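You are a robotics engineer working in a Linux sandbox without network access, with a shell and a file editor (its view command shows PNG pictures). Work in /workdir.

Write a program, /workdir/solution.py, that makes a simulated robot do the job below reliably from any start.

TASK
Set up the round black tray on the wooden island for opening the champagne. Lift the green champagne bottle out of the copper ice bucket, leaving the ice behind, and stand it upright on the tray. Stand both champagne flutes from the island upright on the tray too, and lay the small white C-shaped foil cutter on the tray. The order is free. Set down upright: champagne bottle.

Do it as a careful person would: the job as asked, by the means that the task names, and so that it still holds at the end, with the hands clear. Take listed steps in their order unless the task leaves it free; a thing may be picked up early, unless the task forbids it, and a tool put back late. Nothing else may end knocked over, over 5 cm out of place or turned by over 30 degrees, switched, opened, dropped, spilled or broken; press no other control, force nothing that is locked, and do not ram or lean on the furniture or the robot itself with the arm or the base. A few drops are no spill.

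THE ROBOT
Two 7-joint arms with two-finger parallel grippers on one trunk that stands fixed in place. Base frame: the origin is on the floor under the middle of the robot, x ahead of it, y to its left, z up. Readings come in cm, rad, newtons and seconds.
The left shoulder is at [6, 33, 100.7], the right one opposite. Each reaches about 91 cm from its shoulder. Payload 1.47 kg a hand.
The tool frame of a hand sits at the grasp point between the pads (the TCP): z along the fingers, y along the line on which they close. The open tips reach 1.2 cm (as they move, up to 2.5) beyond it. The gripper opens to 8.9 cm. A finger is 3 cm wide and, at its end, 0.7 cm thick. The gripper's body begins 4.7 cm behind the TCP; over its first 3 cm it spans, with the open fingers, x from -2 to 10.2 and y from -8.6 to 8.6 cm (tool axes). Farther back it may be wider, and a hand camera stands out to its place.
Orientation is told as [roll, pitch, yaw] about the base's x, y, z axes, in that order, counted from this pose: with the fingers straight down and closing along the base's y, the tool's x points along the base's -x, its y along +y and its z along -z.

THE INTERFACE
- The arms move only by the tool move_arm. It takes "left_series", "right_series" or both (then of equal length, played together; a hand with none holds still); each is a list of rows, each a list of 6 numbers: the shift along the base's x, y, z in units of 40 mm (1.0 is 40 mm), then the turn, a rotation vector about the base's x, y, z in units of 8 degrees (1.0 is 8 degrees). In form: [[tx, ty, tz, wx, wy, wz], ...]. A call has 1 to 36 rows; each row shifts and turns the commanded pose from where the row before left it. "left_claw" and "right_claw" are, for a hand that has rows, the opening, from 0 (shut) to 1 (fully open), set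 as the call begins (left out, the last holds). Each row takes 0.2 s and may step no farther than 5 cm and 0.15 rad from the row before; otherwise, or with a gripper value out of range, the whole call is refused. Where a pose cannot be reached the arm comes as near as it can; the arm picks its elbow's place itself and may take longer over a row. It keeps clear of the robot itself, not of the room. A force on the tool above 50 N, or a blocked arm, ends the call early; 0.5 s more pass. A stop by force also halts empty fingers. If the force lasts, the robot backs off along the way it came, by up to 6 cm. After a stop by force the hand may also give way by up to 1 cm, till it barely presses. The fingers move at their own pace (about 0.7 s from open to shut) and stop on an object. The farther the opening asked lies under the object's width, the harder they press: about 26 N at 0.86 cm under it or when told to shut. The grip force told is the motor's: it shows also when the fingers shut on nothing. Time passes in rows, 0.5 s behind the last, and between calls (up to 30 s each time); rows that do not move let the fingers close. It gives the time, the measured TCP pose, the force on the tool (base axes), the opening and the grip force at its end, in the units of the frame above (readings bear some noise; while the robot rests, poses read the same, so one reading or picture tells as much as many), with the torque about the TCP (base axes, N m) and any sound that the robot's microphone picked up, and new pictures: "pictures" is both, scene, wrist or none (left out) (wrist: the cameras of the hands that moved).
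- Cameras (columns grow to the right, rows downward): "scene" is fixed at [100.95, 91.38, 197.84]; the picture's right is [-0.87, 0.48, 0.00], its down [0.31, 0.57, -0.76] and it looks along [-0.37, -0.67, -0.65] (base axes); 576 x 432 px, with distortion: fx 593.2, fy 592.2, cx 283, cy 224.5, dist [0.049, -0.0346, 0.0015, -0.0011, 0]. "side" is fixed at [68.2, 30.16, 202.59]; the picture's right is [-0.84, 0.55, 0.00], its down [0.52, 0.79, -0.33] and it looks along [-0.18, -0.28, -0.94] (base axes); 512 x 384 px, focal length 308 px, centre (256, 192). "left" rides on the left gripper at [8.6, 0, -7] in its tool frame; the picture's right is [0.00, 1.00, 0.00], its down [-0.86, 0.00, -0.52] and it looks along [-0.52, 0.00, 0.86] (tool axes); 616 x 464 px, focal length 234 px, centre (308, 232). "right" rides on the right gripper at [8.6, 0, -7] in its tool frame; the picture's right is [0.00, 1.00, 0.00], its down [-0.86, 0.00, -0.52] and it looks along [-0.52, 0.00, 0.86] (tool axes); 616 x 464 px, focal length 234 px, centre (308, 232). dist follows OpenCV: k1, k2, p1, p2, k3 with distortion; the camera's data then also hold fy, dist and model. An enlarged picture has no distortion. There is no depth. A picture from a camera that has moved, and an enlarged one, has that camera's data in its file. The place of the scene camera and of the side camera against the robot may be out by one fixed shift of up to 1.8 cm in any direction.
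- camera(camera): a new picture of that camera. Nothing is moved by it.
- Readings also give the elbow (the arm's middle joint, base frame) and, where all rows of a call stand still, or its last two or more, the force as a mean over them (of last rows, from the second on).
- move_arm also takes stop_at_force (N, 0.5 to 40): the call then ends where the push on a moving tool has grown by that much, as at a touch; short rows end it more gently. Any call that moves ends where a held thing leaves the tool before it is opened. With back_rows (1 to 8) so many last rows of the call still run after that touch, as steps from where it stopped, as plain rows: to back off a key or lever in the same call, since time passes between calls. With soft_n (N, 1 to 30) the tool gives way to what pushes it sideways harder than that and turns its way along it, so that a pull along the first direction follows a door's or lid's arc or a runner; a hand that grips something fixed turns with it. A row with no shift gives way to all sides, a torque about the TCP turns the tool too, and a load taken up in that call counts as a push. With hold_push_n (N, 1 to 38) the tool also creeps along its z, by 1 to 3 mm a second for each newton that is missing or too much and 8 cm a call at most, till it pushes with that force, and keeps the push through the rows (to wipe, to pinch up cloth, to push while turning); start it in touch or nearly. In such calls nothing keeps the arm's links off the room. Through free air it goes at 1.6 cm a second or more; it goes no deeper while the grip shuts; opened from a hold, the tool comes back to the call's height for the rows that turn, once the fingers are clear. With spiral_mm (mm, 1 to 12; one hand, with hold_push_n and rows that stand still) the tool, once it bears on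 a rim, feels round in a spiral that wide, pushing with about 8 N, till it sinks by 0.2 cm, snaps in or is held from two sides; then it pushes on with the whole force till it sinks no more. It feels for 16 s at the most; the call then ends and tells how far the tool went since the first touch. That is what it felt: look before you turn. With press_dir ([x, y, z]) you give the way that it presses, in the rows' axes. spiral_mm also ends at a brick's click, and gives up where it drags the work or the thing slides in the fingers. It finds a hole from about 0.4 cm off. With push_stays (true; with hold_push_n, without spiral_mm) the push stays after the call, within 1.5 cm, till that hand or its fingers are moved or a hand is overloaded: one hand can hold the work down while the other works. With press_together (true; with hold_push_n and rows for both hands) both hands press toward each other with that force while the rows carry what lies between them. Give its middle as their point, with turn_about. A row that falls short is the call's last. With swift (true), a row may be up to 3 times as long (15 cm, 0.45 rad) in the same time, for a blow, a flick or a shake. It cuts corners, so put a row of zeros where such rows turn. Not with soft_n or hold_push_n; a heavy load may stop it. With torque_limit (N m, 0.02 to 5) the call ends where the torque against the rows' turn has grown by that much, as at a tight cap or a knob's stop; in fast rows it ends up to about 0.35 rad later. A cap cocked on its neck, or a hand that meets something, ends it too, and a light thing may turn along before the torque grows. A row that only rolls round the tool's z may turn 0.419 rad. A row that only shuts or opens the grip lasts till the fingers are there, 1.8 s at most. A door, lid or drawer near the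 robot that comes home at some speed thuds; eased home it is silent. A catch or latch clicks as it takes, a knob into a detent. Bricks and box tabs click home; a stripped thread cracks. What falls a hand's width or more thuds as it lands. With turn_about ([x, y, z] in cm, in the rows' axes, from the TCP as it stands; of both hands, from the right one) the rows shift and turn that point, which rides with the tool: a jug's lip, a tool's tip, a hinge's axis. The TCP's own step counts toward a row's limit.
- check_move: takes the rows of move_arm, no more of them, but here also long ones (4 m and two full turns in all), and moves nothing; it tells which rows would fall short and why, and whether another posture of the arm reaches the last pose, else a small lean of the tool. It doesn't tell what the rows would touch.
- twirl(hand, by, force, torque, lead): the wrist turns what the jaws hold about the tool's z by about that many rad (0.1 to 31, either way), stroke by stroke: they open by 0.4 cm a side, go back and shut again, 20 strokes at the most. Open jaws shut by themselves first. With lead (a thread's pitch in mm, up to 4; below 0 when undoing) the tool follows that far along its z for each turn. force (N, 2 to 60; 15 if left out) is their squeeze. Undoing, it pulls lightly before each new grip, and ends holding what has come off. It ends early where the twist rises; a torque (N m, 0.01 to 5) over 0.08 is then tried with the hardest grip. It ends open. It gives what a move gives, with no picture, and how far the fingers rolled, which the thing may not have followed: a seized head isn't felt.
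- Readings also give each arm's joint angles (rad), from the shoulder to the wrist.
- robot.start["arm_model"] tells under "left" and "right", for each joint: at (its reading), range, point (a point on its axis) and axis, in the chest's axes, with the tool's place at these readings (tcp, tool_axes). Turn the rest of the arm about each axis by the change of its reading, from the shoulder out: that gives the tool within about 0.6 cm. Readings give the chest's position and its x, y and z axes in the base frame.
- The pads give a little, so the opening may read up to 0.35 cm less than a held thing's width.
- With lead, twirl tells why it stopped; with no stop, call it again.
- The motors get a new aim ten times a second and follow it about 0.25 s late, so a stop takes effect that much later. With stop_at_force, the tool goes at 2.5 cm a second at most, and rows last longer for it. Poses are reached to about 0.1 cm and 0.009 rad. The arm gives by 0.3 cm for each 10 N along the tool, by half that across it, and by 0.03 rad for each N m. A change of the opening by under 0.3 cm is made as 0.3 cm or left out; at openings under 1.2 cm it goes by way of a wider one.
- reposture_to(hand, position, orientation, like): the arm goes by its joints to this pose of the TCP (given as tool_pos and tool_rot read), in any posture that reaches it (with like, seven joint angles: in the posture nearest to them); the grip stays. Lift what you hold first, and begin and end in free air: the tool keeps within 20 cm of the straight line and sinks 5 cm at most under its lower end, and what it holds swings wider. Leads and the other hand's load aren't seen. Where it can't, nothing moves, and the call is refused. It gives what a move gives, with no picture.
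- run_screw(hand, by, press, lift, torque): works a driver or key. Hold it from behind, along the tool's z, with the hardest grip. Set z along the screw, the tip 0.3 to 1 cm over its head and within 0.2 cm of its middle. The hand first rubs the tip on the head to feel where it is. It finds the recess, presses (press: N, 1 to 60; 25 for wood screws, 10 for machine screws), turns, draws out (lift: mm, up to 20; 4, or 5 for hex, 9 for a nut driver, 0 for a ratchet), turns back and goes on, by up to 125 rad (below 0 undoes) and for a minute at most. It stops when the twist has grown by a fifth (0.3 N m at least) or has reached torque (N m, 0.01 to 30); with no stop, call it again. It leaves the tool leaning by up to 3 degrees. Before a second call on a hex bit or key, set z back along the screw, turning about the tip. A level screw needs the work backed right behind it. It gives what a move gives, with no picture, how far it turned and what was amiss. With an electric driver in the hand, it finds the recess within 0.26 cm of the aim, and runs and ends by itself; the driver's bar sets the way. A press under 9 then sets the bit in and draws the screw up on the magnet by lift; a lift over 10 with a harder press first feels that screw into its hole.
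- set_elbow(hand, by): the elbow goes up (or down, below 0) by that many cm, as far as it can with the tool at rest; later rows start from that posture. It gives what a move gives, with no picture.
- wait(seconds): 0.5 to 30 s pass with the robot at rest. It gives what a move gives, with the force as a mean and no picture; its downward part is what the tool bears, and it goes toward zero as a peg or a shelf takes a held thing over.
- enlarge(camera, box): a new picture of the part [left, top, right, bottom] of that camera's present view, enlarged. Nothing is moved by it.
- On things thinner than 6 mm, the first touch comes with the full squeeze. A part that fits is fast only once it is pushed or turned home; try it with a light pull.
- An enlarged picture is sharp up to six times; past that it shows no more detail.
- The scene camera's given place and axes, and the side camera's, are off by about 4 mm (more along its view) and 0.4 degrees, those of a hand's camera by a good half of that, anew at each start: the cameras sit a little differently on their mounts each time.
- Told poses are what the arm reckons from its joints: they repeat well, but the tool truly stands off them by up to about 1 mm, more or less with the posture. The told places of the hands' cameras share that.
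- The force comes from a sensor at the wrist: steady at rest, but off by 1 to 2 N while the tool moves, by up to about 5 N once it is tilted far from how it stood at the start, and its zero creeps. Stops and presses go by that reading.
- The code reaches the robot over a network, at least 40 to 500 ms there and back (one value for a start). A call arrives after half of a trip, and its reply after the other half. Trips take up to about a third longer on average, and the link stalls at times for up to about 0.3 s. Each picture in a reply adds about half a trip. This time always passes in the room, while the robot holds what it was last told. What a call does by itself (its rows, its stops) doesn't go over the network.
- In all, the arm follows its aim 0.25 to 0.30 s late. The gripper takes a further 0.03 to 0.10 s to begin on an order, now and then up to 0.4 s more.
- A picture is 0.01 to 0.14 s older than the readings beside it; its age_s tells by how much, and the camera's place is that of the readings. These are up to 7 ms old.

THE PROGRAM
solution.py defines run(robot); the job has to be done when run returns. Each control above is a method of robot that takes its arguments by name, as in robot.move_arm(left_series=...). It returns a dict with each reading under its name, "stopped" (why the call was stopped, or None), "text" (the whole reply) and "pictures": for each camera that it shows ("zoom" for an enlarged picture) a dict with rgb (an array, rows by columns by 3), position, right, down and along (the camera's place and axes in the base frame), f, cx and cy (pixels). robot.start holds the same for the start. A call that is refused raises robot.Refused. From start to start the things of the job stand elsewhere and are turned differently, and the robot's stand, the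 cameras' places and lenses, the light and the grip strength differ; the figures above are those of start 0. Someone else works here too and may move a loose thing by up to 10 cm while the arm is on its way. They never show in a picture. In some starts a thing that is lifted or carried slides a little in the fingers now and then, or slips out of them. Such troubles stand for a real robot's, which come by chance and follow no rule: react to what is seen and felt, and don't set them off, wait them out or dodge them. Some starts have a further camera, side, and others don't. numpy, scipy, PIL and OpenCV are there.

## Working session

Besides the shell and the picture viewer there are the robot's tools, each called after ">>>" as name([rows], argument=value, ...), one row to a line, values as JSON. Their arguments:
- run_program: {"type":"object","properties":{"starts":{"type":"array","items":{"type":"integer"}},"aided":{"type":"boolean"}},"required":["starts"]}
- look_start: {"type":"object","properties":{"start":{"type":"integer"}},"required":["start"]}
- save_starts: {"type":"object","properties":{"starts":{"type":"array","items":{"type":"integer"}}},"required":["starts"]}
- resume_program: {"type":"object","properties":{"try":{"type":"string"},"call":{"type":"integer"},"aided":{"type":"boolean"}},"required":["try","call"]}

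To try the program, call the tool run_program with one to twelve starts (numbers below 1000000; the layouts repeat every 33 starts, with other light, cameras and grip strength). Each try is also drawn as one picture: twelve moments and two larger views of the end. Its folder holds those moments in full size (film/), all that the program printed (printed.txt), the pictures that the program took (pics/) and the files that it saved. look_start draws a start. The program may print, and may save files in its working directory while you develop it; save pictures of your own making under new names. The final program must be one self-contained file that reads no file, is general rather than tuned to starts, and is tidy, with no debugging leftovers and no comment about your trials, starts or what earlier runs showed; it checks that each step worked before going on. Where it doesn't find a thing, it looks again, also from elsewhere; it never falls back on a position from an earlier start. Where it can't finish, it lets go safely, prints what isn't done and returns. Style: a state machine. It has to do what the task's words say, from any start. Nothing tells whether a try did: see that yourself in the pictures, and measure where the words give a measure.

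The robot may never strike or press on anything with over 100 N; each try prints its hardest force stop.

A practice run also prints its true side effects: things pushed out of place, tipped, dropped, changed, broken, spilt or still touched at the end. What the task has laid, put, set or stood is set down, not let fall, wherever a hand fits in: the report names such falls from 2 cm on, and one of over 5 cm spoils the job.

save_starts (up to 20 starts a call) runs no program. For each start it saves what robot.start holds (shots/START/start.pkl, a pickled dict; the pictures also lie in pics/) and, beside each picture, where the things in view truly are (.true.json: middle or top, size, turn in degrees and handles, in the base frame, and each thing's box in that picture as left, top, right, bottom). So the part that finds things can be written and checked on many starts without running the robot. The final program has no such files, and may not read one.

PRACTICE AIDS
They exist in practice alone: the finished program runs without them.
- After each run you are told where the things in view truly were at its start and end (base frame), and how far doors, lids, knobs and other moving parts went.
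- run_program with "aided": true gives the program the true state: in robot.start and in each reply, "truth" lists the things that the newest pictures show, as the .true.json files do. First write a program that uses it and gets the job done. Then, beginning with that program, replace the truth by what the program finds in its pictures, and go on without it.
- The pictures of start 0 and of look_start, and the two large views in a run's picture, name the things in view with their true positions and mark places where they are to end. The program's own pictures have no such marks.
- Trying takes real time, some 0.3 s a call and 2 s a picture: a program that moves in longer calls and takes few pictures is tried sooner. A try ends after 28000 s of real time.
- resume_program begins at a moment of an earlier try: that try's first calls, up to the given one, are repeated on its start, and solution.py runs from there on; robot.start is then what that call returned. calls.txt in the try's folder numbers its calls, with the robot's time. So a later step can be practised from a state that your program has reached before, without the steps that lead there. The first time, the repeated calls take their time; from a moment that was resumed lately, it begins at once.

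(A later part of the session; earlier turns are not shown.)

View /tmp/v/a.png

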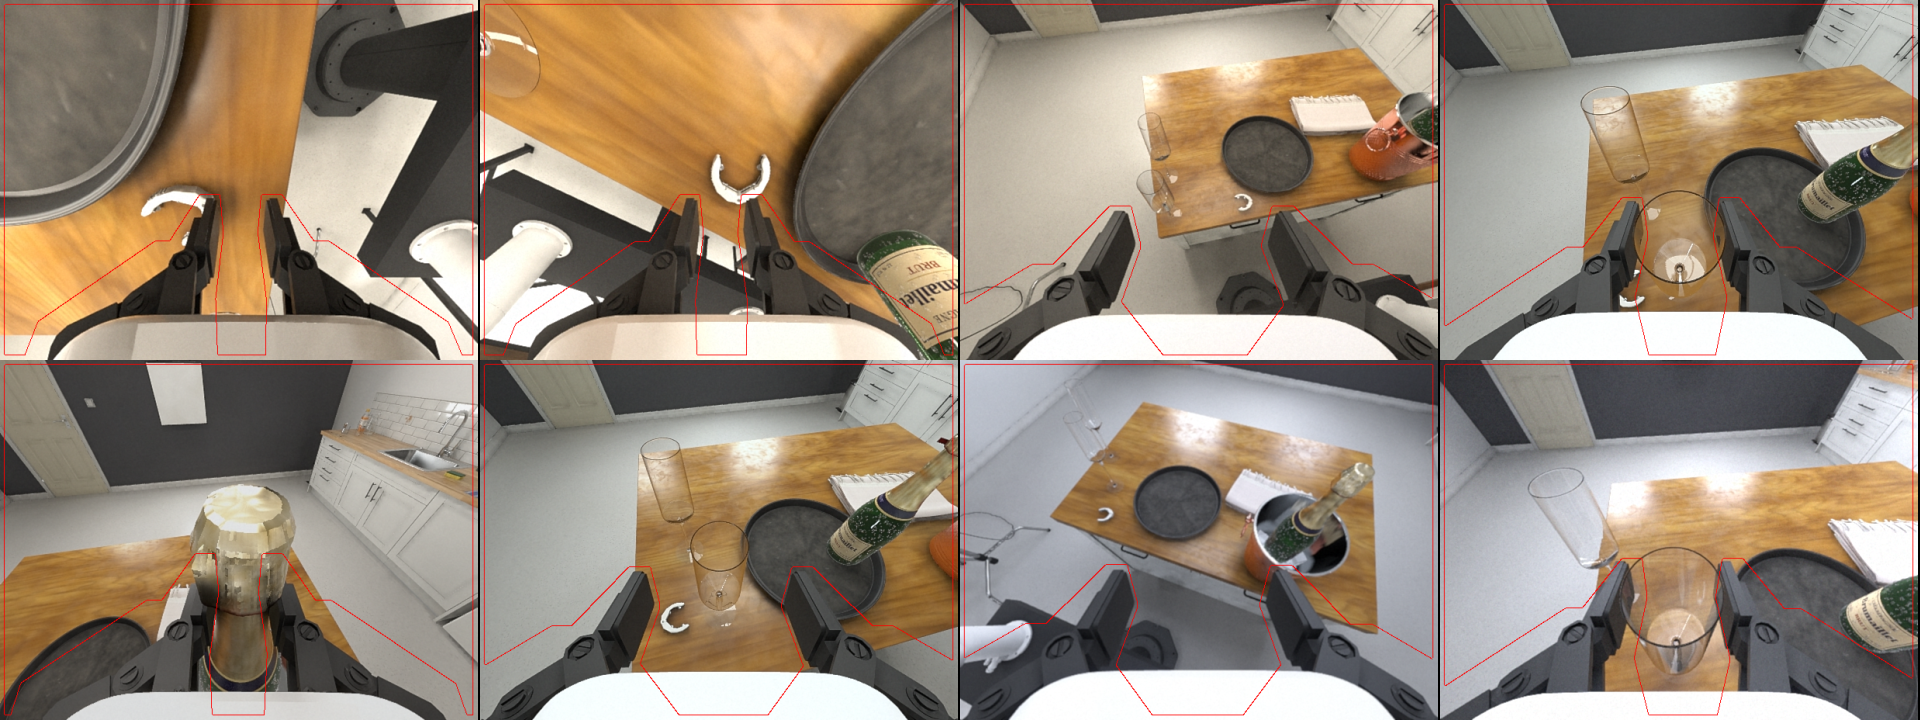

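```bash
cd /workdir; ls; ls dev; ls runs; cat dev/see0.py; cat dev/logs.py
```

```text
dev
pics
runs
shots
solution.py
start0
__pycache__
base.py
exp1.py
exp2.py
kin.py
logs.py
see0.py
v1.py
v2.py
003_start0
004_start0
005_start0
006_start0
007_start12
007_start23
008_start11
008_start23
008_start4
009_start1
009_start10
009_start13
009_start16
009_start2
009_start27
009_start28
009_start3
009_start30
009_start31
009_start5
009_start7
010_start23
011_start7
import cv2
import numpy as np
from scipy.spatial.transform import Rotation

def unit(v):
    return v / np.maximum(np.linalg.norm(v, axis=-1, keepdims=True), 1e-9)

def blurred(image, sigma):
    return cv2.GaussianBlur(image, (0, 0), sigma)

class View:
    def __init__(self, picture, hand=None):
        self.position = np.array(picture['position'], np.float32)
        lens = np.array([[picture['f'], 0, picture['cx']], [0, picture.get('fy', picture['f']), picture['cy']], [0, 0, 1.0]])
        self.matrix = (lens @ [picture['right'], picture['down'], picture['along']]).astype(np.float32)
        self.focal = picture['f']
        rgb = np.ascontiguousarray(picture['rgb'])
        if picture.get('dist') is not None:
            rgb = cv2.undistort(rgb, lens, np.array(picture['dist'], float))
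        self.tone = np.log(rgb.astype(np.float32) + 25)
        self.free = np.zeros(rgb.shape[:2], np.float32)
        self.free[3:-3, 3:-3] = 1
        self.on_hand = hand is not None
        self.slack = 0.5 if self.on_hand else 2.5
        if hand is not None:
            self.hide_gripper(*hand)
        self.fields = {}

    def hide_gripper(self, tcp, axes, gap):
        tip = 2.6 - 1.3 * (gap / 8.9) ** 2
        pad = [(x, gap / 2 + y, tip + z) for x in (-1.6, 1.6) for y, z in ((-0.1, 0), (0.9, 0), (-0.1, -4.5), (1.9, -4.5))]
        link = [(x, y, z) for x in (-2.0, 2.0) for y, z in ((gap / 2, tip - 4), (gap / 2 + 2.2, tip - 4), (gap / 2 + 4.6, tip - 7), (1.0, -5.5), (5.5, -6.0))]
        body = [(x, y, -5.9) for x in (-3.9, 3.9) for y in (-5.0, 5.0)]
        for part in (pad, link, body):
            for side in (1, -1):
                pixels = self.project(tcp + (np.array(part) * [1, side, 1]) @ axes.T)[0]
                cv2.fillConvexPoly(self.free, cv2.convexHull(pixels.astype(np.int32)), 0)
        self.free = cv2.erode(self.free, np.ones((7, 7)))

    def project(self, points):
        rays = (np.asarray(points, np.float32) - self.position) @ self.matrix.T
        depth = np.maximum(rays[..., 2], 0.01)
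        return np.clip(rays[..., :2] / depth[..., None], -9999, 9999), depth

    def sample(self, image, pixels):
        return cv2.remap(image, np.ascontiguousarray(pixels), None, cv2.INTER_LINEAR)

    def edges(self, blur):
        if blur not in self.fields:
            smooth = blurred(self.tone, 0.7)
            gx, gy = cv2.Sobel(smooth, -1, 1, 0, scale=0.125), cv2.Sobel(smooth, -1, 0, 1, scale=0.125)
            tensor = blurred(np.stack([(gx * gx - gy * gy).sum(2), (2 * gx * gy).sum(2), (gx * gx + gy * gy).sum(2)], -1), 0.8)
            floor = FLOOR * np.median(tensor[..., 2]) + EPS + LOCAL * blurred(tensor[..., 2], 4.0)
            self.fields[blur] = blurred(tensor[..., :2] / (tensor[..., 2] + floor)[..., None], blur)
        return self.fields[blur]
FLOOR, EPS, LOCAL = 2.0, 1e-4, 0.3

def responses(view, places, marks, blur):
    """marks: rows of height, radius, slope, angle (nan: silhouette), side"""
    height, radius, slope, angle, side = marks.T.astype(np.float32)
    places = np.asarray(places, np.float32)
    offset = view.position - places
    distance = np.maximum(np.hypot(offset[:, :1], offset[:, 1:2]), 1e-3)
    ex, ey = offset[:, :1] / distance, offset[:, 1:2] / distance
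    grazing = (radius + slope * (offset[:, 2:] - height)) / distance
    ring = np.isfinite(angle)
    cos = np.where(ring, np.cos(np.nan_to_num(angle)), np.clip(grazing, -1, 1))
    sin = side * np.sqrt(1 - cos * cos)
    rx, ry = cos * ex - sin * ey, cos * ey + sin * ex
    points = places[:, None] + np.stack([radius * rx, radius * ry, height + 0 * rx], -1)
    tangents = np.stack([np.where(ring, -ry, slope * rx), np.where(ring, rx, slope * ry), ~ring + 0 * rx], -1) @ view.matrix.T
    pixels, depth = view.project(points)
    tx, ty = (tangents[..., :2] - pixels * tangents[..., 2:]).transpose(2, 0, 1)
    field = view.sample(view.edges(blur), pixels)
    agreement = -(field[..., 0] * (tx * tx - ty * ty) + field[..., 1] * 2 * tx * ty) / (tx * tx + ty * ty + 1e-9)
    seen = np.where(depth < 12, (depth > 3) & (field[..., 0] != 0), view.sample(view.free, pixels)) * (ring | (np.abs(grazing) < 1))
    return agreement, seen, pixels

def mk(p):
    hand = None
    if p['cam'] in ('left', 'right'):
        n = p['now']; h = p['cam']
        hand = (np.array(n[h + '_tool_pos']), Rotation.from_euler('xyz', n[h + '_tool_rot']).as_matrix() @ np.diag([-1., 1, -1]), n[h + '_finger_gap'])
    return View(p, hand)
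import pickle, cv2, numpy as np, glob
def load(run):
    if not run.startswith('/'): run='/workdir/runs/'+run
    L=pickle.load(open(run+'/log.pkl','rb'))
    for p in L:
        if 'png' in p: p['rgb']=cv2.imdecode(p['png'],1)
    return L
def tile(ims,out,cols=4,W=480,labels=None):
    H=W*3//4; o=[]
    for i,im in enumerate(ims):
        s=min(W/im.shape[1],H/im.shape[0]); im=cv2.resize(im,None,fx=s,fy=s,interpolation=cv2.INTER_AREA if s<1 else cv2.INTER_CUBIC)[:H,:W]
        if im.ndim==2: im=np.dstack([im]*3)
        c=np.zeros((H,W,3),np.uint8); c[:im.shape[0],:im.shape[1]]=im[:,:,::-1]
        if labels: cv2.putText(c,labels[i],(4,14),0,0.45,(255,0,255),1)
        o.append(c)
    while len(o)%cols: o.append(o[0]*0)
    cv2.imwrite(out,np.vstack([np.hstack(o[i:i+cols]) for i in range(0,len(o),cols)]))
```

```bash
cd /workdir; cat dev/v2.py
```

```text
import os, sys, pickle, time
import cv2
import numpy as np
from scipy.spatial.transform import Rotation
np.set_printoptions(precision=2, suppress=True, linewidth=200)

UPPER_ARM, FOREARM = 29.8, 35.1
WRIST_BACK, WRIST_ASIDE = 24.7, 7.6
FULL_GAP = 8.9
DOWN = np.pi / 2

def unit(v):
    return v / np.maximum(np.linalg.norm(v, axis=-1, keepdims=True), 1e-9)

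def heading(v):
    v = np.asarray(v)
    return np.arctan2(v[..., 1], v[..., 0])

def direction(angle):
    return np.stack([np.cos(angle), np.sin(angle)], -1)

def wrapped(angle):
    return (angle + np.pi) % (2 * np.pi) - np.pi

def tool_axes(pose):
    azimuth, pitch = pose[..., 3], pose[..., 4]
    z = np.stack([np.cos(azimuth) * np.cos(pitch), np.sin(azimuth) * np.cos(pitch), -np.sin(pitch)], -1)
    y = np.stack([np.sin(azimuth), -np.cos(azimuth), np.zeros_like(azimuth)], -1)
    return np.stack([np.cross(y, z), y, z], -1)

def shifted(pose, ahead=0.0, up=0.0):
    out = np.array(pose, float)
    out[..., :2] += ahead * direction(out[..., 3])
    out[..., 2] += up
    return out

class Link:
    def __init__(self, robot):
        self.robot, self.now = robot, robot.start
        self.log = []; self.tag = 'start'; self.truth = []
        self.note(robot.start)
    def note(self, reply):
        if reply.get('pictures'):
            self.truth = reply.get('truth') or self.truth
            for c, p in reply['pictures'].items():
                q = dict(p, cam=c, tag=self.tag, truth=reply.get('truth'), now={k: v for k, v in self.now.items() if k.startswith(('left_', 'right_', 'clock')) and 'joints allow' not in k})
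                q['png'] = cv2.imencode('.png', q.pop('rgb'))[1]
                self.log.append(q)
    def call(self, name, **arguments):
        reply = getattr(self.robot, name)(**arguments)
        if 'clock' in reply:
            self.now = reply
            r = reply
            extra = [l[:150] for l in r['text'].split('\n') if not l.startswith(('left_', 'right_', 'chest', 'clock')) and 'joints allow' not in l]
            for h in ('left', 'right'):
                if h + '_series' in arguments:
                    print(f"  [{self.tag}] t={r['clock']} {h[0]} p={r[h+'_tool_pos']} F={r[h+'_ft_force']} T={r[h+'_wrist_torque']} gap={r[h+'_finger_gap']} g={r[h+'_gripper_force']} q={np.array(r[h+'_joint angles'])} {extra or ''}")
        self.note(reply)
        return reply

class Arm:
    def __init__(self, link, hand):
        self.link, self.hand = link, hand
        model = link.now['arm_model'][hand]
        self.shoulder = np.add(link.now['chest position'], model['point'][1])
        self.side = np.sign(self.shoulder[1])
        self.azimuth = self.bearing(self.read('tool_pos')) + model['at'][6] * model['axis'][6][2]
    def read(self, name):
        return np.array(self.link.now[f'{self.hand}_{name}'], float)
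    def bearing(self, point):
        return heading(np.asarray(point)[..., :2] - self.shoulder[:2])
    def axes(self):
        return Rotation.from_euler('xyz', self.read('tool_rot')).as_matrix() @ np.diag([-1.0, 1.0, -1.0])
    def pose(self):
        x, y, z = self.axes().T
        self.azimuth += wrapped(np.arctan2(y[0], -y[1]) - self.azimuth)
        return np.r_[self.read('tool_pos'), self.azimuth, np.arctan2(-z[2], x[2])]
    def wrist(self, poses):
        along = tool_axes(poses)[..., 2]
        flange = poses[..., :3] - WRIST_BACK * along
        bearing = self.bearing(poses)
        hinge = np.stack([np.sin(bearing), -np.cos(bearing), np.zeros_like(bearing)], -1)
        return flange - WRIST_ASIDE * unit(np.cross(hinge, along)), hinge
    def stretch(self, poses):
        return np.linalg.norm(self.wrist(poses)[0] - self.shoulder, axis=-1)
    def body(self, poses, gap):
        half = gap / 2
        pairs = [(half + 0.3, 0.5, 1.7), (half + 1.3, -3.0, 2.0), (half + 2.7, -6.2, 1.8), (2.5, -7.7, 3.2), (1.5, -12.0, 4.3)]
        hand = np.array([(0, s * y, z, r) for y, z, r in pairs for s in (-1, 1)]
                        + [(-4.5, 0, -10.8, 3.0), (8.4, 0, -7.5, 2.8), (0, 0, -17, 4.5), (0, 0, -21.5, 4.5), (0, 0, -26, 4.8)])
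        centres = poses[..., None, :3] + np.einsum('...ij,kj->...ki', tool_axes(poses), hand[:, :3])
        wrist, hinge = self.wrist(poses)
        span = wrist - self.shoulder
        length = np.clip(np.linalg.norm(span, axis=-1, keepdims=True), 12, UPPER_ARM + FOREARM)
        foot = (UPPER_ARM ** 2 - FOREARM ** 2 + length ** 2) / (2 * length)
        elbow = self.shoulder + foot * unit(span) + np.sqrt(np.maximum(UPPER_ARM ** 2 - foot ** 2, 0)) * unit(np.cross(hinge, span))
        links = [wrist + k * (elbow - wrist) + s * 4.0 * hinge for k in (0, 0.2, 0.45, 0.7, 1) for s in (-1, 1)]
        return np.concatenate([centres, np.stack(links, -2)], -2), np.r_[hand[:, 3], np.full(len(links), 5.0)]
    def rows(self, waypoints, step):
        path = np.vstack([self.pose()] + list(waypoints))
        moves = np.diff(path, axis=0)
        cost = np.maximum(np.linalg.norm(moves[:, :3], axis=1) / step, np.linalg.norm(moves[:, 3:], axis=1) / (0.04 * step))
        marks = np.r_[0, np.cumsum(cost + 1e-6)]
        count = int(np.ceil(marks[-1])) + 2
        pace = np.minimum(np.minimum(np.arange(1, count + 1), np.arange(count, 0, -1)), 3)
        at = np.r_[0, np.cumsum(pace)] / pace.sum() * marks[-1]
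        poses = np.stack([np.interp(at, marks, column) for column in path.T], -1)
        axes = tool_axes(poses)
        axes[0] = self.axes()
        turns = Rotation.from_matrix(axes[1:] @ axes[:-1].transpose(0, 2, 1)).as_rotvec()
        return np.c_[np.diff(poses[:, :3], axis=0) / 4.0, np.degrees(turns) / 8.0]
    def move(self, *waypoints, step=3.0, **options):
        rows = self.rows(waypoints, step)
        for first in range(0, len(rows), 36):
            reply = self.link.call('move_arm', **{f'{self.hand}_series': rows[first:first + 36].tolist()}, **options)
            self.pose()
            if reply['stopped']:
                return reply['stopped']
    def grip(self, gap):
        self.link.call('move_arm', **{f'{self.hand}_series': [[0.0] * 6] * 3, f'{self.hand}_claw': float(np.clip(gap / FULL_GAP, 0, 1))})
        return float(self.read('finger_gap'))

def clearance(centres, radii, posts):
    posts = np.asarray(posts, float).reshape(-1, 4)
    aside = np.linalg.norm(centres[..., None, :2] - posts[:, :2], axis=-1) - posts[:, 2]
    above = centres[..., None, 2] - posts[:, 3]
    distance = np.hypot(np.maximum(aside, 0), np.maximum(above, 0)) + np.minimum(np.maximum(aside, above), 0)
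    return (distance - radii[:, None]).min(axis=(-1, -2), initial=50.0)

class Thing:
    def __init__(self, kind, place, yaw=0.0):
        self.kind, self.place, self.yaw, self.done = kind, np.array(place, float), yaw, False
    def posts(self):
        x, y, z = self.place
        return [(x, y, r, z + h) for r, h in POSTS[self.kind]]

POSTS = {'flute': [(3.2, 28.6), (3.7, 1.0)], 'bottle': [(4.5, 15.0), (3.2, 19.0), (2.3, 32.4)], 'bucket': [(12.5, 22.5)], 'cutter': []}
SPOTS = {'bottle': [(2.5, -9.5)], 'flute': [(8.5, 4.0), (-2.5, 9.7)], 'cutter': [(-10.0, -2.0)]}
FOOT = {'bottle': 4.4, 'flute': 3.7, 'cutter': 4.2}
GRIP_HEIGHT = {'bottle': 25.3, 'flute': 25.0, 'cutter': 2.7}
OPEN = {'bottle': FULL_GAP, 'flute': FULL_GAP, 'cutter': 3.2}
WIDTH = {'bottle': 3.5, 'flute': 5.6, 'cutter': 1.3}
PITCHES = {'bottle': (0.12, 0.2), 'flute': (0.6, 0.75, 0.45, 0.9, 0.35, 0.25, 0.15), 'cutter': (DOWN,)}
AHEAD = {'bottle': 0.3, 'flute': 0.5, 'cutter': 0.0}

class Job:
    def __init__(self, robot):
        self.link = Link(robot)
        self.left, self.right = Arm(self.link, 'left'), Arm(self.link, 'right')
        self.things = []
    def look(self, *cams):
        for c in cams:
            self.link.call('camera', camera=c)
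    def truth(self, kind):
        out = []
        for t in self.link.truth:
            if t['name'] == {'flute': 'champagne flute', 'bottle': 'champagne bottle', 'tray': 'round tray'}.get(kind):
                out.append(Thing(kind, t['centre'][:2] + t['foot_top_z'][:1]))
                out[-1].tilt = t['tilt']
            if kind == 'cutter' and t['name'] == 'foil cutter':
                a = np.radians(t['yaw'])
                out.append(Thing(kind, np.r_[t['centre'][:2] + 1.3 * direction(a - DOWN) + 0.5 * direction(a), t['foot_top_z'][0]], a))
                out[-1].tilt = t['tilt']
        return out
    def refind(self, thing):
        found = self.truth(thing.kind)
        if not found:
            print('NOT SEEN', thing.kind); return 0.0
        best = min(found, key=lambda t: np.linalg.norm(t.place - thing.place))
        moved = np.linalg.norm(best.place - thing.place)
        if moved > 0.3 or best.tilt > 1: print('MOVED', self.link.tag, thing.kind, thing.place, best.place, 'tilt', best.tilt)
        thing.place, thing.yaw = best.place, best.yaw
        return moved
    def posts(self, but=None):
        return [p for t in self.things + [self.bucket] if t is not but for p in t.posts()]
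    def hazard(self, arm, poses, gap, but=None, load=None):
        centres, radii = arm.body(poses, gap)
        if load is not None and load.kind != 'cutter':
            below = np.arange(0.0, GRIP_HEIGHT[load.kind] - 3, 3.5)
            centres = np.concatenate([centres, poses[..., None, :3] - below[:, None] * [0, 0, 1]], -2)
            radii = np.r_[radii, np.full(len(below), FOOT[load.kind])]
        room = clearance(centres, radii, self.posts(but))
        stretch = arm.stretch(poses)
        return (np.maximum(5 - room, 0) ** 2 * 0.2 + 30 * np.maximum(1 - room, 0)
                + 0.05 * np.maximum(stretch - 60, 0) ** 2 + 50 * np.maximum(stretch - 64.6, 0)
                + 0.03 * np.maximum(27 - stretch, 0) ** 2 + 10 * np.maximum(17 - stretch, 0)), room
    def travel(self, arm, goal, load=None, step=3.0):
        start = arm.pose()
        rng = np.random.default_rng(0)
        gap = float(arm.read('finger_gap'))
        vias = np.array([start + (goal - start) * k for k in (1 / 3, 2 / 3)])
        spread = np.array([10, 10, 0, 0.2, 0]) if load else np.array([10, 10, 8, 0.2, 0.15])
        t = np.linspace(0, 1, 9)[:, None]
        for scale in (1.0, 1.0, 0.6, 0.4, 0.25):
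            tries = vias + scale * spread * rng.normal(size=(60, 2, 5))
            tries[0] = vias
            tries[..., 2] = np.maximum(tries[..., 2], min(start[2], goal[2]))
            tries[..., 4] = np.clip(tries[..., 4], 0.05, DOWN)
            paths = np.concatenate([np.broadcast_to(start, (60, 1, 5)), tries, np.broadcast_to(goal, (60, 1, 5))], 1)
            poses = (paths[:, :-1, None] + np.diff(paths, axis=1)[:, :, None] * t).reshape(60, -1, 5)
            hazard, room = self.hazard(arm, poses, gap, load, load)
            cost = hazard.max(1) + 2 * hazard.mean(1) + 0.03 * np.linalg.norm(np.diff(paths, axis=1) * [1, 1, 1, 15, 15], axis=2).sum(1)
            best = cost.argmin()
            vias = tries[best]
        print('  travel room %.1f hazard %.1f' % (room[best].min(), hazard[best].max()), vias.ravel(), goal)
        return arm.move(*vias, goal, step=step)
    def grasp_pose(self, kind, place, azimuth, pitch, hold=(0.0, 0.0)):
        pose = np.stack(np.broadcast_arrays(place[..., 0], place[..., 1], place[..., 2] + GRIP_HEIGHT[kind], azimuth, pitch), -1).astype(float)
        pose[..., :3] -= AHEAD[kind] * tool_axes(pose)[..., 2]
        hold = np.asarray(hold)
        pose[..., :2] += hold[..., :1] * direction(pose[..., 3]) + hold[..., 1:] * direction(pose[..., 3] + DOWN)
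        return pose
    def stand_off(self, kind, pose):
        if kind == 'bottle': return shifted(pose, -9.0, 2.0)
        if kind == 'cutter': return shifted(pose, 0, 7.0)
        out = np.array(pose); k = np.clip((0.6 - pose[..., 4]) / 0.4, 0, 1)
        out[..., :2] -= (4.0 + 4.0 * k)[..., None] * direction(pose[..., 3]); out[..., 2] += 7.5 - 3 * k
        return out
    def spot(self, thing):
        u = unit(self.tray[:2] - self.left.shoulder[:2])
        a, b = SPOTS[thing.kind][sum(t.done and t.kind == thing.kind for t in self.things)]
        return np.r_[self.tray[:2] + a * u + b * np.array([-u[1], u[0]]), self.tray[2] + 0.4]
    def plan_grasp(self, arm, thing):
        bearing = arm.bearing(thing.place)
        pitches = np.array(PITCHES[thing.kind])
        if thing.kind == 'cutter':
            offset, pitch = wrapped(thing.yaw + np.array([0, 0, np.pi, np.pi]) - bearing), np.full(4, DOWN)
            holds = np.array([(0.6, 2.2), (0.6, -2.2), (-0.6, 2.2), (-0.6, -2.2)])
        else:
            offset, pitch = [a.ravel() for a in np.meshgrid(np.arange(-8, 9) * 0.15, pitches)]
            holds = np.zeros((len(offset), 2))
        poses = self.grasp_pose(thing.kind, thing.place, bearing + offset, pitch, holds)
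        gap = OPEN[thing.kind]
        spot = self.spot(thing)
        there = self.grasp_pose(thing.kind, spot + [0, 0, 4], arm.bearing(spot), pitch)
        h1, room = self.hazard(arm, poses, gap, thing)
        if thing.kind == 'cutter':
            h1 = h1 + 0.5 * np.maximum(23.5 - np.linalg.norm(poses[:, :2] - self.tray[:2], axis=1), 0) ** 2 * (np.linalg.norm(thing.place[:2] - self.tray[:2]) > 17)
        cost = (h1 + self.hazard(arm, self.stand_off(thing.kind, poses), gap, thing)[0]
                + self.hazard(arm, shifted(poses, 0, 17 if thing.kind == 'bottle' else 4), gap, thing)[0] * 0.3
                + self.hazard(arm, there, gap, thing)[0] + (0.3 if thing.kind == 'cutter' else 3) * offset ** 2 + 4 * (pitch - pitches[0]) ** 2)
        best = cost.argmin()
        print('  plan', thing.kind, poses[best], 'cost %.1f room %.1f stretch %.1f' % (cost[best], room[best], arm.stretch(poses[best])))
        return cost[best], poses[best], holds[best]
    def both(self, left, right, step=3.0):
        a, b = self.left.rows(left, step), self.right.rows(right, step)
        n = max(len(a), len(b))
        a, b = [np.vstack([r, np.zeros((n - len(r), 6))]) for r in (a, b)]
        for i in range(0, n, 36):
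            self.link.call('move_arm', left_series=a[i:i + 36].tolist(), right_series=b[i:i + 36].tolist())
            self.left.pose(), self.right.pose()
    def elbow(self, arm):
        model = arm.body(arm.pose(), 5.0)[0][-2:].mean(0)
        off = arm.read('elbow') - model
        print('  elbow off', off)
        if np.linalg.norm(off) > 9 and off[2] < -1:
            self.link.call('set_elbow', hand=arm.hand, by=float(-off[2] + 2))
            print('  elbow now', arm.read('elbow') - model, arm.read('joint angles'), self.link.now['stopped'])
    def zoom(self, cam, pts):
        sys.path.insert(0, '/workdir/dev')
        from base import proj
        pic = [p for p in self.link.log if p['cam'] == cam][-1]
        uv = proj(pic, np.array(pts, float)); H, W = cv2.imdecode(pic['png'], 1).shape[:2]
        lo, hi = np.maximum(uv.min(0), 0), np.minimum(uv.max(0), [W, H])
        tag = self.link.tag; self.link.tag += ':' + cam
        self.link.call('enlarge', camera=cam, box=[int(v) for v in np.r_[lo, hi]])
        self.link.tag = tag
    def run(self):
        L = self.link
        self.tray = self.truth('tray')[0].place
        self.things = self.truth('bottle') + self.truth('flute') + self.truth('cutter')
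        self.bucket = Thing('bucket', np.r_[self.things[0].place[:2], self.tray[2]])
        L.tag = 'unfold'
        def unfold(arm):
            p = arm.pose()
            return [np.r_[p[:2] * 0.9 + 0.1 * arm.shoulder[:2], 130.5, p[3:]], np.r_[33, 30 * arm.side, 131, p[3:]]]
        self.both(unfold(self.left), unfold(self.right), 3.5)
        self.both([np.array([33, 30, 131, 0, DOWN]), np.array([36, 28, 138, -0.2, 0.6])], [np.array([33, -30, 131, 0, DOWN]), np.array([36, -28, 138, 0.35, 0.6])], 3.5)
        L.tag = 'survey'
        self.look('left', 'right', 'scene')
        box = [(self.tray[0] + a, self.tray[1] + b, z) for a in (-25, 30) for b in (15, 48) for z in (88, 117)]
        if 'side' in L.robot.start['pictures']:
            self.look('side')
        L.tag = 'survey2'
        self.both([np.array([45, 28, 135, -0.3, 0.85])], [np.array([36, -20, 139, -0.5, 0.7])])
        self.look('left', 'right')
        while True:
            todo = [t for t in self.things if not t.done]
            if not todo: break
            if todo[0].kind == 'bottle': todo = todo[:1]
            arm = self.right if todo[0].kind == 'bottle' else self.left
            thing = min(todo, key=lambda t: self.plan_grasp(arm, t)[0] + (0 if t.kind == 'cutter' else 0.05 * np.linalg.norm(t.place[:2] - arm.shoulder[:2])))
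            kind = thing.kind; other = self.left if arm is self.right else self.right
            thing.tries = getattr(thing, 'tries', 0) + 1
            if thing.tries > 3: thing.done = True; continue
            for _ in range(3):
                L.tag = kind + ' standoff'
                _, pose, hold = self.plan_grasp(arm, thing)
                self.elbow(arm)
                self.travel(arm, self.stand_off(kind, pose))
                self.look(arm.hand)
                moved = [self.refind(t) if (t is thing or (not t.done and any(np.linalg.norm(f.place - t.place) < 10.5 for f in self.truth(t.kind)))) else 0 for t in self.things]
                if max(moved) < 1: break
            L.tag = kind + ' around'
            pose = self.grasp_pose(kind, thing.place, pose[3], pose[4], hold)
            if abs(arm.read('finger_gap') - OPEN[kind]) > 0.3: arm.grip(OPEN[kind])
            if kind == 'cutter':
                arm.move(shifted(pose, 0, 2.5), step=2.0)
                self.look(arm.hand)
                arm.move(shifted(pose, 0, -1.0), step=0.3, stop_at_force=4)
                print('  table touch at', arm.pose()[2] - pose[2])
                arm.move(shifted(arm.pose(), 0, 0.25))
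            else:
                arm.move(pose, step=2.0)
            self.look(arm.hand)
            if self.refind(thing) > 0.6:
                arm.move(self.stand_off(kind, pose), step=2.0); continue
            L.tag = kind + ' grip'
            empty = arm.read('ft_force')[2]
            arm.grip(max(WIDTH[kind] - 1.2, 0))
            self.look(arm.hand)
            L.tag = kind + ' lift'
            stop = arm.move(shifted(pose, 0, 17.0 if kind == 'bottle' else 4.3), step=1.5)
            self.look(arm.hand)
            def held():
                f = min(self.truth(kind) or [None], key=lambda t: 0 if t is None else np.linalg.norm(t.place[:2] - arm.pose()[:2]))
                if f is not None: print('  INHAND', L.tag, f.place + [0, 0, GRIP_HEIGHT[kind]] - arm.pose()[:3], 'tilt', f.tilt)
                return f is not None and np.linalg.norm(f.place + [0, 0, GRIP_HEIGHT[kind]] - arm.pose()[:3]) < 3.5 and f.place[2] > self.tray[2] + 1
            def lost():
                print('LOST', kind, L.tag, L.truth)
                L.tag = kind + ' lost'
                arm.grip(OPEN[kind]); self.look(arm.hand, other.hand, 'scene'); print('LOST2', L.truth)
                arm.move(self.stand_off(kind, arm.pose())); self.look(arm.hand); self.refind(thing)
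            if not held() or stop:
                lost(); continue
            L.tag = kind + ' tray'
            self.look(other.hand, 'scene')
            tray = self.truth('tray')
            if tray and np.linalg.norm(tray[0].place - self.tray) > 0.3:
                print('MOVED tray', self.tray, tray[0].place, L.truth); self.tray = tray[0].place
            L.tag = kind + ' carry'
            spot = self.spot(thing)
            offset = np.arange(-10, 11) * (0.25 if kind == 'cutter' else 0.1)
            poses = self.grasp_pose(kind, spot, arm.bearing(spot) + offset, pose[4], hold)
            h, room = self.hazard(arm, poses, OPEN[kind], thing)
            cost = h + self.hazard(arm, self.stand_off(kind, poses), OPEN[kind], thing)[0] + (0.3 if kind == 'cutter' else 3) * offset ** 2
            down = poses[cost.argmin()]
            print('  place', down, 'room %.1f stretch %.1f' % (room[cost.argmin()], arm.stretch(down)))
            over = np.r_[down[:2], arm.pose()[2], down[3:]]
            stop = self.travel(arm, over, thing, 2.5)
            if not stop and kind == 'bottle': stop = arm.move(shifted(down, 0, 3.5), step=2.5)
            self.look(arm.hand)
            if not held() or stop:
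                lost(); continue
            L.tag = kind + ' down'
            arm.move(shifted(down, 0, -1.5), step=0.3, stop_at_force=10 if kind == 'bottle' else 3)
            print('  touch at', arm.pose()[2] - down[2])
            for _ in range(8):
                if arm.read('ft_force')[2] > empty - 1.0: break
                arm.move(shifted(arm.pose(), 0, -0.2))
            self.look(arm.hand)
            arm.grip(OPEN[kind])
            L.tag = kind + ' placed'
            arm.move(self.stand_off(kind, arm.pose()), step=2.0)
            self.look(arm.hand)
            thing.place, thing.done = spot, True
            self.refind(thing)
            if kind == 'cutter': arm.grip(FULL_GAP)
            if kind == 'bottle':
                L.tag = 'park'
                self.travel(arm, np.array([38, -25, 138, heading(self.tray[:2] - [38, -25]), 0.6]))
        L.tag = 'final'
        self.travel(self.left, np.array([36, 28, 134, heading(self.tray[:2] - [36, 28]), 0.6]))
        self.look('left', 'right', 'scene', *(['side'] if 'side' in L.robot.start['pictures'] else []))

def run(robot):
    out = sys.stdout; sys.stdout = open('debug.txt', 'w')
    job = Job(robot)
    try:
        job.run()
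    finally:
        pickle.dump(job.link.log, open('log.pkl', 'wb'))
        sys.stdout.close(); sys.stdout = out
        for l in open('debug.txt'):
            if l.startswith(('MOVED', 'LOST ', 'NOT')): print(l[:110].rstrip())
```

```bash
cd /workdir; cat dev/exp2.py; cat dev/base.py; cat dev/kin.py
```

```text
import sys; sys.path.insert(0,'/workdir/dev')
from base import *
def run(robot):
    h=H(robot); h.show=lambda *a:None
    P,Q=h.pose('right'); az=np.arctan2(Q[1,2],Q[0,2])
    def bottle():
        h.keep(robot.camera(camera='right')); return h.find('champagne bottle')[0]
    def say(w,look=True):
        r=h.r; ex=[l[:40] for l in r['text'].split('\n') if l.startswith(('heard','stopped'))]
        s=f"{w} t={r['clock']} z={r['right_tool_pos'][2]} gap={r['right_finger_gap']} g={r['right_gripper_force']} F={r['right_ft_force']} {ex or ''}"
        h.tag=w
        if look:
            b=bottle(); s+=' h=%.2f tilt=%d'%(r['right_tool_pos'][2]-b['centre'][2]+15,b['tilt'])
        print(s)
    b=bottle(); c=np.array(b['centre']); z0=b['foot_top_z'][0]
    R=toolR(az,0.0); P=np.r_[c[:2],z0+25.8]-0.0*R[:,2]
    h.go('right',P,R,step=1.5)
    h.grip('right',0); say('shut',False); g=h.r['right_finger_gap']
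    h.grip('right',(g+0.3)/8.9); say('loose',False)
    h.go('right',P+[0,0,1.5],R,step=0.15,stop_at_force=3); say('hood')
    h.grip('right',0); say('shut',False)
    for k in range(6):
        h.go('right',h.pose('right')[0]+[0,0,1.0 if k<4 else 5.0],R,step=0.5); say('lift')
    h.go('right',np.r_[P[:2],z0+28.5],R,step=1.5); say('lower')
    h.go('right',np.r_[P[:2],z0+25],R,step=0.3,stop_at_force=8); say('touch')
    h.go('right',h.pose('right')[0]-[0,0,0.4],R,step=0.3); say('press',False)
    h.grip('right',(h.r['right_finger_gap']+0.5)/8.9); say('loose',False)
    h.go('right',h.pose('right')[0]-[0,0,0.8],R,step=0.3); say('sink')
    h.grip('right',1); say('open')
    h.save()
import sys, pickle, os
sys.path.insert(0,'/workdir/dev')
from kin import *
import cv2
np.set_printoptions(precision=2,suppress=True,linewidth=200)
def proj(pic,P):
    d=np.atleast_2d(P)-pic['position']; z=d@pic['along']; x=d@pic['right']/z; y=d@pic['down']/z
    if pic.get('dist') is not None:
        k1,k2,p1,p2,k3=pic['dist']; r=x*x+y*y; k=1+r*(k1+r*(k2+r*k3))
        x,y=x*k+2*p1*x*y+p2*(r+2*x*x),y*k+p1*(r+2*y*y)+2*p2*x*y
    return np.c_[pic['f']*x+pic['cx'],pic.get('fy',pic['f'])*y+pic['cy']]
class H:
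    def __init__(s,robot): s.robot=robot; s.r=robot.start; s.log=[]; s.truth=s.r.get('truth'); s.tag=''
    def keep(s,r):
        if 'clock' in r: s.r=r
        if r.get('truth'): s.truth=r['truth']
        for c,p in (r.get('pictures') or {}).items(): s.log.append(dict(p,cam=c,tag=s.tag,truth=r.get('truth')))
        return r
    def pose(s,h): return np.array(s.r[h+'_tool_pos']),rpy2R(s.r[h+'_tool_rot'])
    def show(s,h,what=''):
        r=s.r; extra=[l for l in r['text'].split('\n') if not l.startswith(('left_','right_','chest','clock'))]
        print(f"{what:10s} t={r['clock']} p={r[h+'_tool_pos']} rot={r[h+'_tool_rot']} F={r[h+'_ft_force']} T={r[h+'_wrist_torque']} gap={r[h+'_finger_gap']} g={r[h+'_gripper_force']} q={np.array(r[h+'_joint angles'])} {r['stopped'] or ''} {extra or ''}")
    def rows(s,h,p,R=None,step=3.0,turn=0.12):
        P,Q=s.pose(h); d=np.array(p)-P; w=np.zeros(3) if R is None else Rot.from_matrix(R@Q.T).as_rotvec()
        n=int(np.ceil(max(np.linalg.norm(d)/step,np.linalg.norm(w)/turn,0.6)*1.5))
        u=np.diff((lambda t:t*t*(3-2*t))(np.linspace(0,1,n+1)))
        return [list(np.r_[d/4,np.degrees(w)/8]*k) for k in u]
    def go(s,h,p,R=None,what='',step=3.0,turn=0.12,**kw):
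        rows=s.rows(h,p,R,step,turn)
        for i in range(0,len(rows),36):
            s.keep(s.robot.move_arm(**{h+'_series':rows[i:i+36]},**kw))
            if s.r['stopped']: break
        s.show(h,what)
    def grip(s,h,o,**kw):
        s.keep(s.robot.move_arm(**{h+'_series':[[0]*6]*2,h+'_claw':o},**kw)); s.show(h,'grip%.2f'%o)
    def rep(s,h,p,R,like):
        s.keep(s.robot.reposture_to(hand=h,position=list(map(float,p)),orientation=list(R2rpy(R)),like=list(like))); s.show(h,'rep')
    def find(s,name): return [t for t in s.truth if t['name']==name]
    def save(s): pickle.dump(s.log,open('log.pkl','wb'))
import numpy as np
from scipy.spatial.transform import Rotation as Rot
R0=np.diag([-1.,1,-1])
def rpy2R(r): return Rot.from_euler('xyz',r).as_matrix()@R0
def R2rpy(R): return Rot.from_matrix(R@R0).as_euler('xyz')
def toolR(az,pitch):
    "fingers toward azimuth az, pitch below horizontal, camera on top"
    z=np.array([np.cos(az)*np.cos(pitch),np.sin(az)*np.cos(pitch),-np.sin(pitch)])
    y=np.array([np.sin(az),-np.cos(az),0])
    return np.column_stack([np.cross(y,z),y,z])
def rod(a,t):
    K=np.array([[0,-a[2],a[1]],[a[2],0,-a[0]],[-a[1],a[0],0]])
    return np.eye(3)+np.sin(t)*K+(1-np.cos(t))*K@K
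class Arm:
    def __init__(s,start,hand):
        m=start['arm_model'][hand]; c=np.array(start['chest position'])
        s.at=np.array(m['at']); s.ax=np.array(m['axis']); s.ax/=np.linalg.norm(s.ax,axis=1)[:,None]
        s.pt=np.array(m['point'])+c; s.rng=np.array(m['range']); s.tcp=np.array(m['tcp'])+c
        s.R=Rot.from_matrix(np.array(m['tool_axes']).T).as_matrix()
    def fk(s,q):
        R=np.eye(3); t=np.zeros(3); ax=[];pt=[]
        for i in range(7):
            ax.append(R@s.ax[i]); pt.append(R@s.pt[i]+t)
            Q=rod(s.ax[i],q[i]-s.at[i]); t=t+R@(s.pt[i]-Q@s.pt[i]); R=R@Q
        return R@s.tcp+t,R@s.R,np.array(ax),np.array(pt)
    def ik(s,p,R,q0,n=100,pull=0.0):
        q=np.array(q0,float)
        for it in range(n):
            P,Q,ax,pt=s.fk(q)
            e=np.r_[(p-P)/30,Rot.from_matrix(R@Q.T).as_rotvec()]
            if np.abs(e).max()<1e-4: break
            J=np.vstack([np.cross(ax,P-pt).T/30,ax.T])
            dq=J.T@np.linalg.solve(J@J.T+2e-3*np.eye(6),e)
            dq*=min(1,0.3/np.abs(dq).max())
            q=np.clip(q+dq,s.rng[:,0]+.02,s.rng[:,1]-.02)
        return q,np.linalg.norm(e[:3])*30,np.linalg.norm(e[3:])
```

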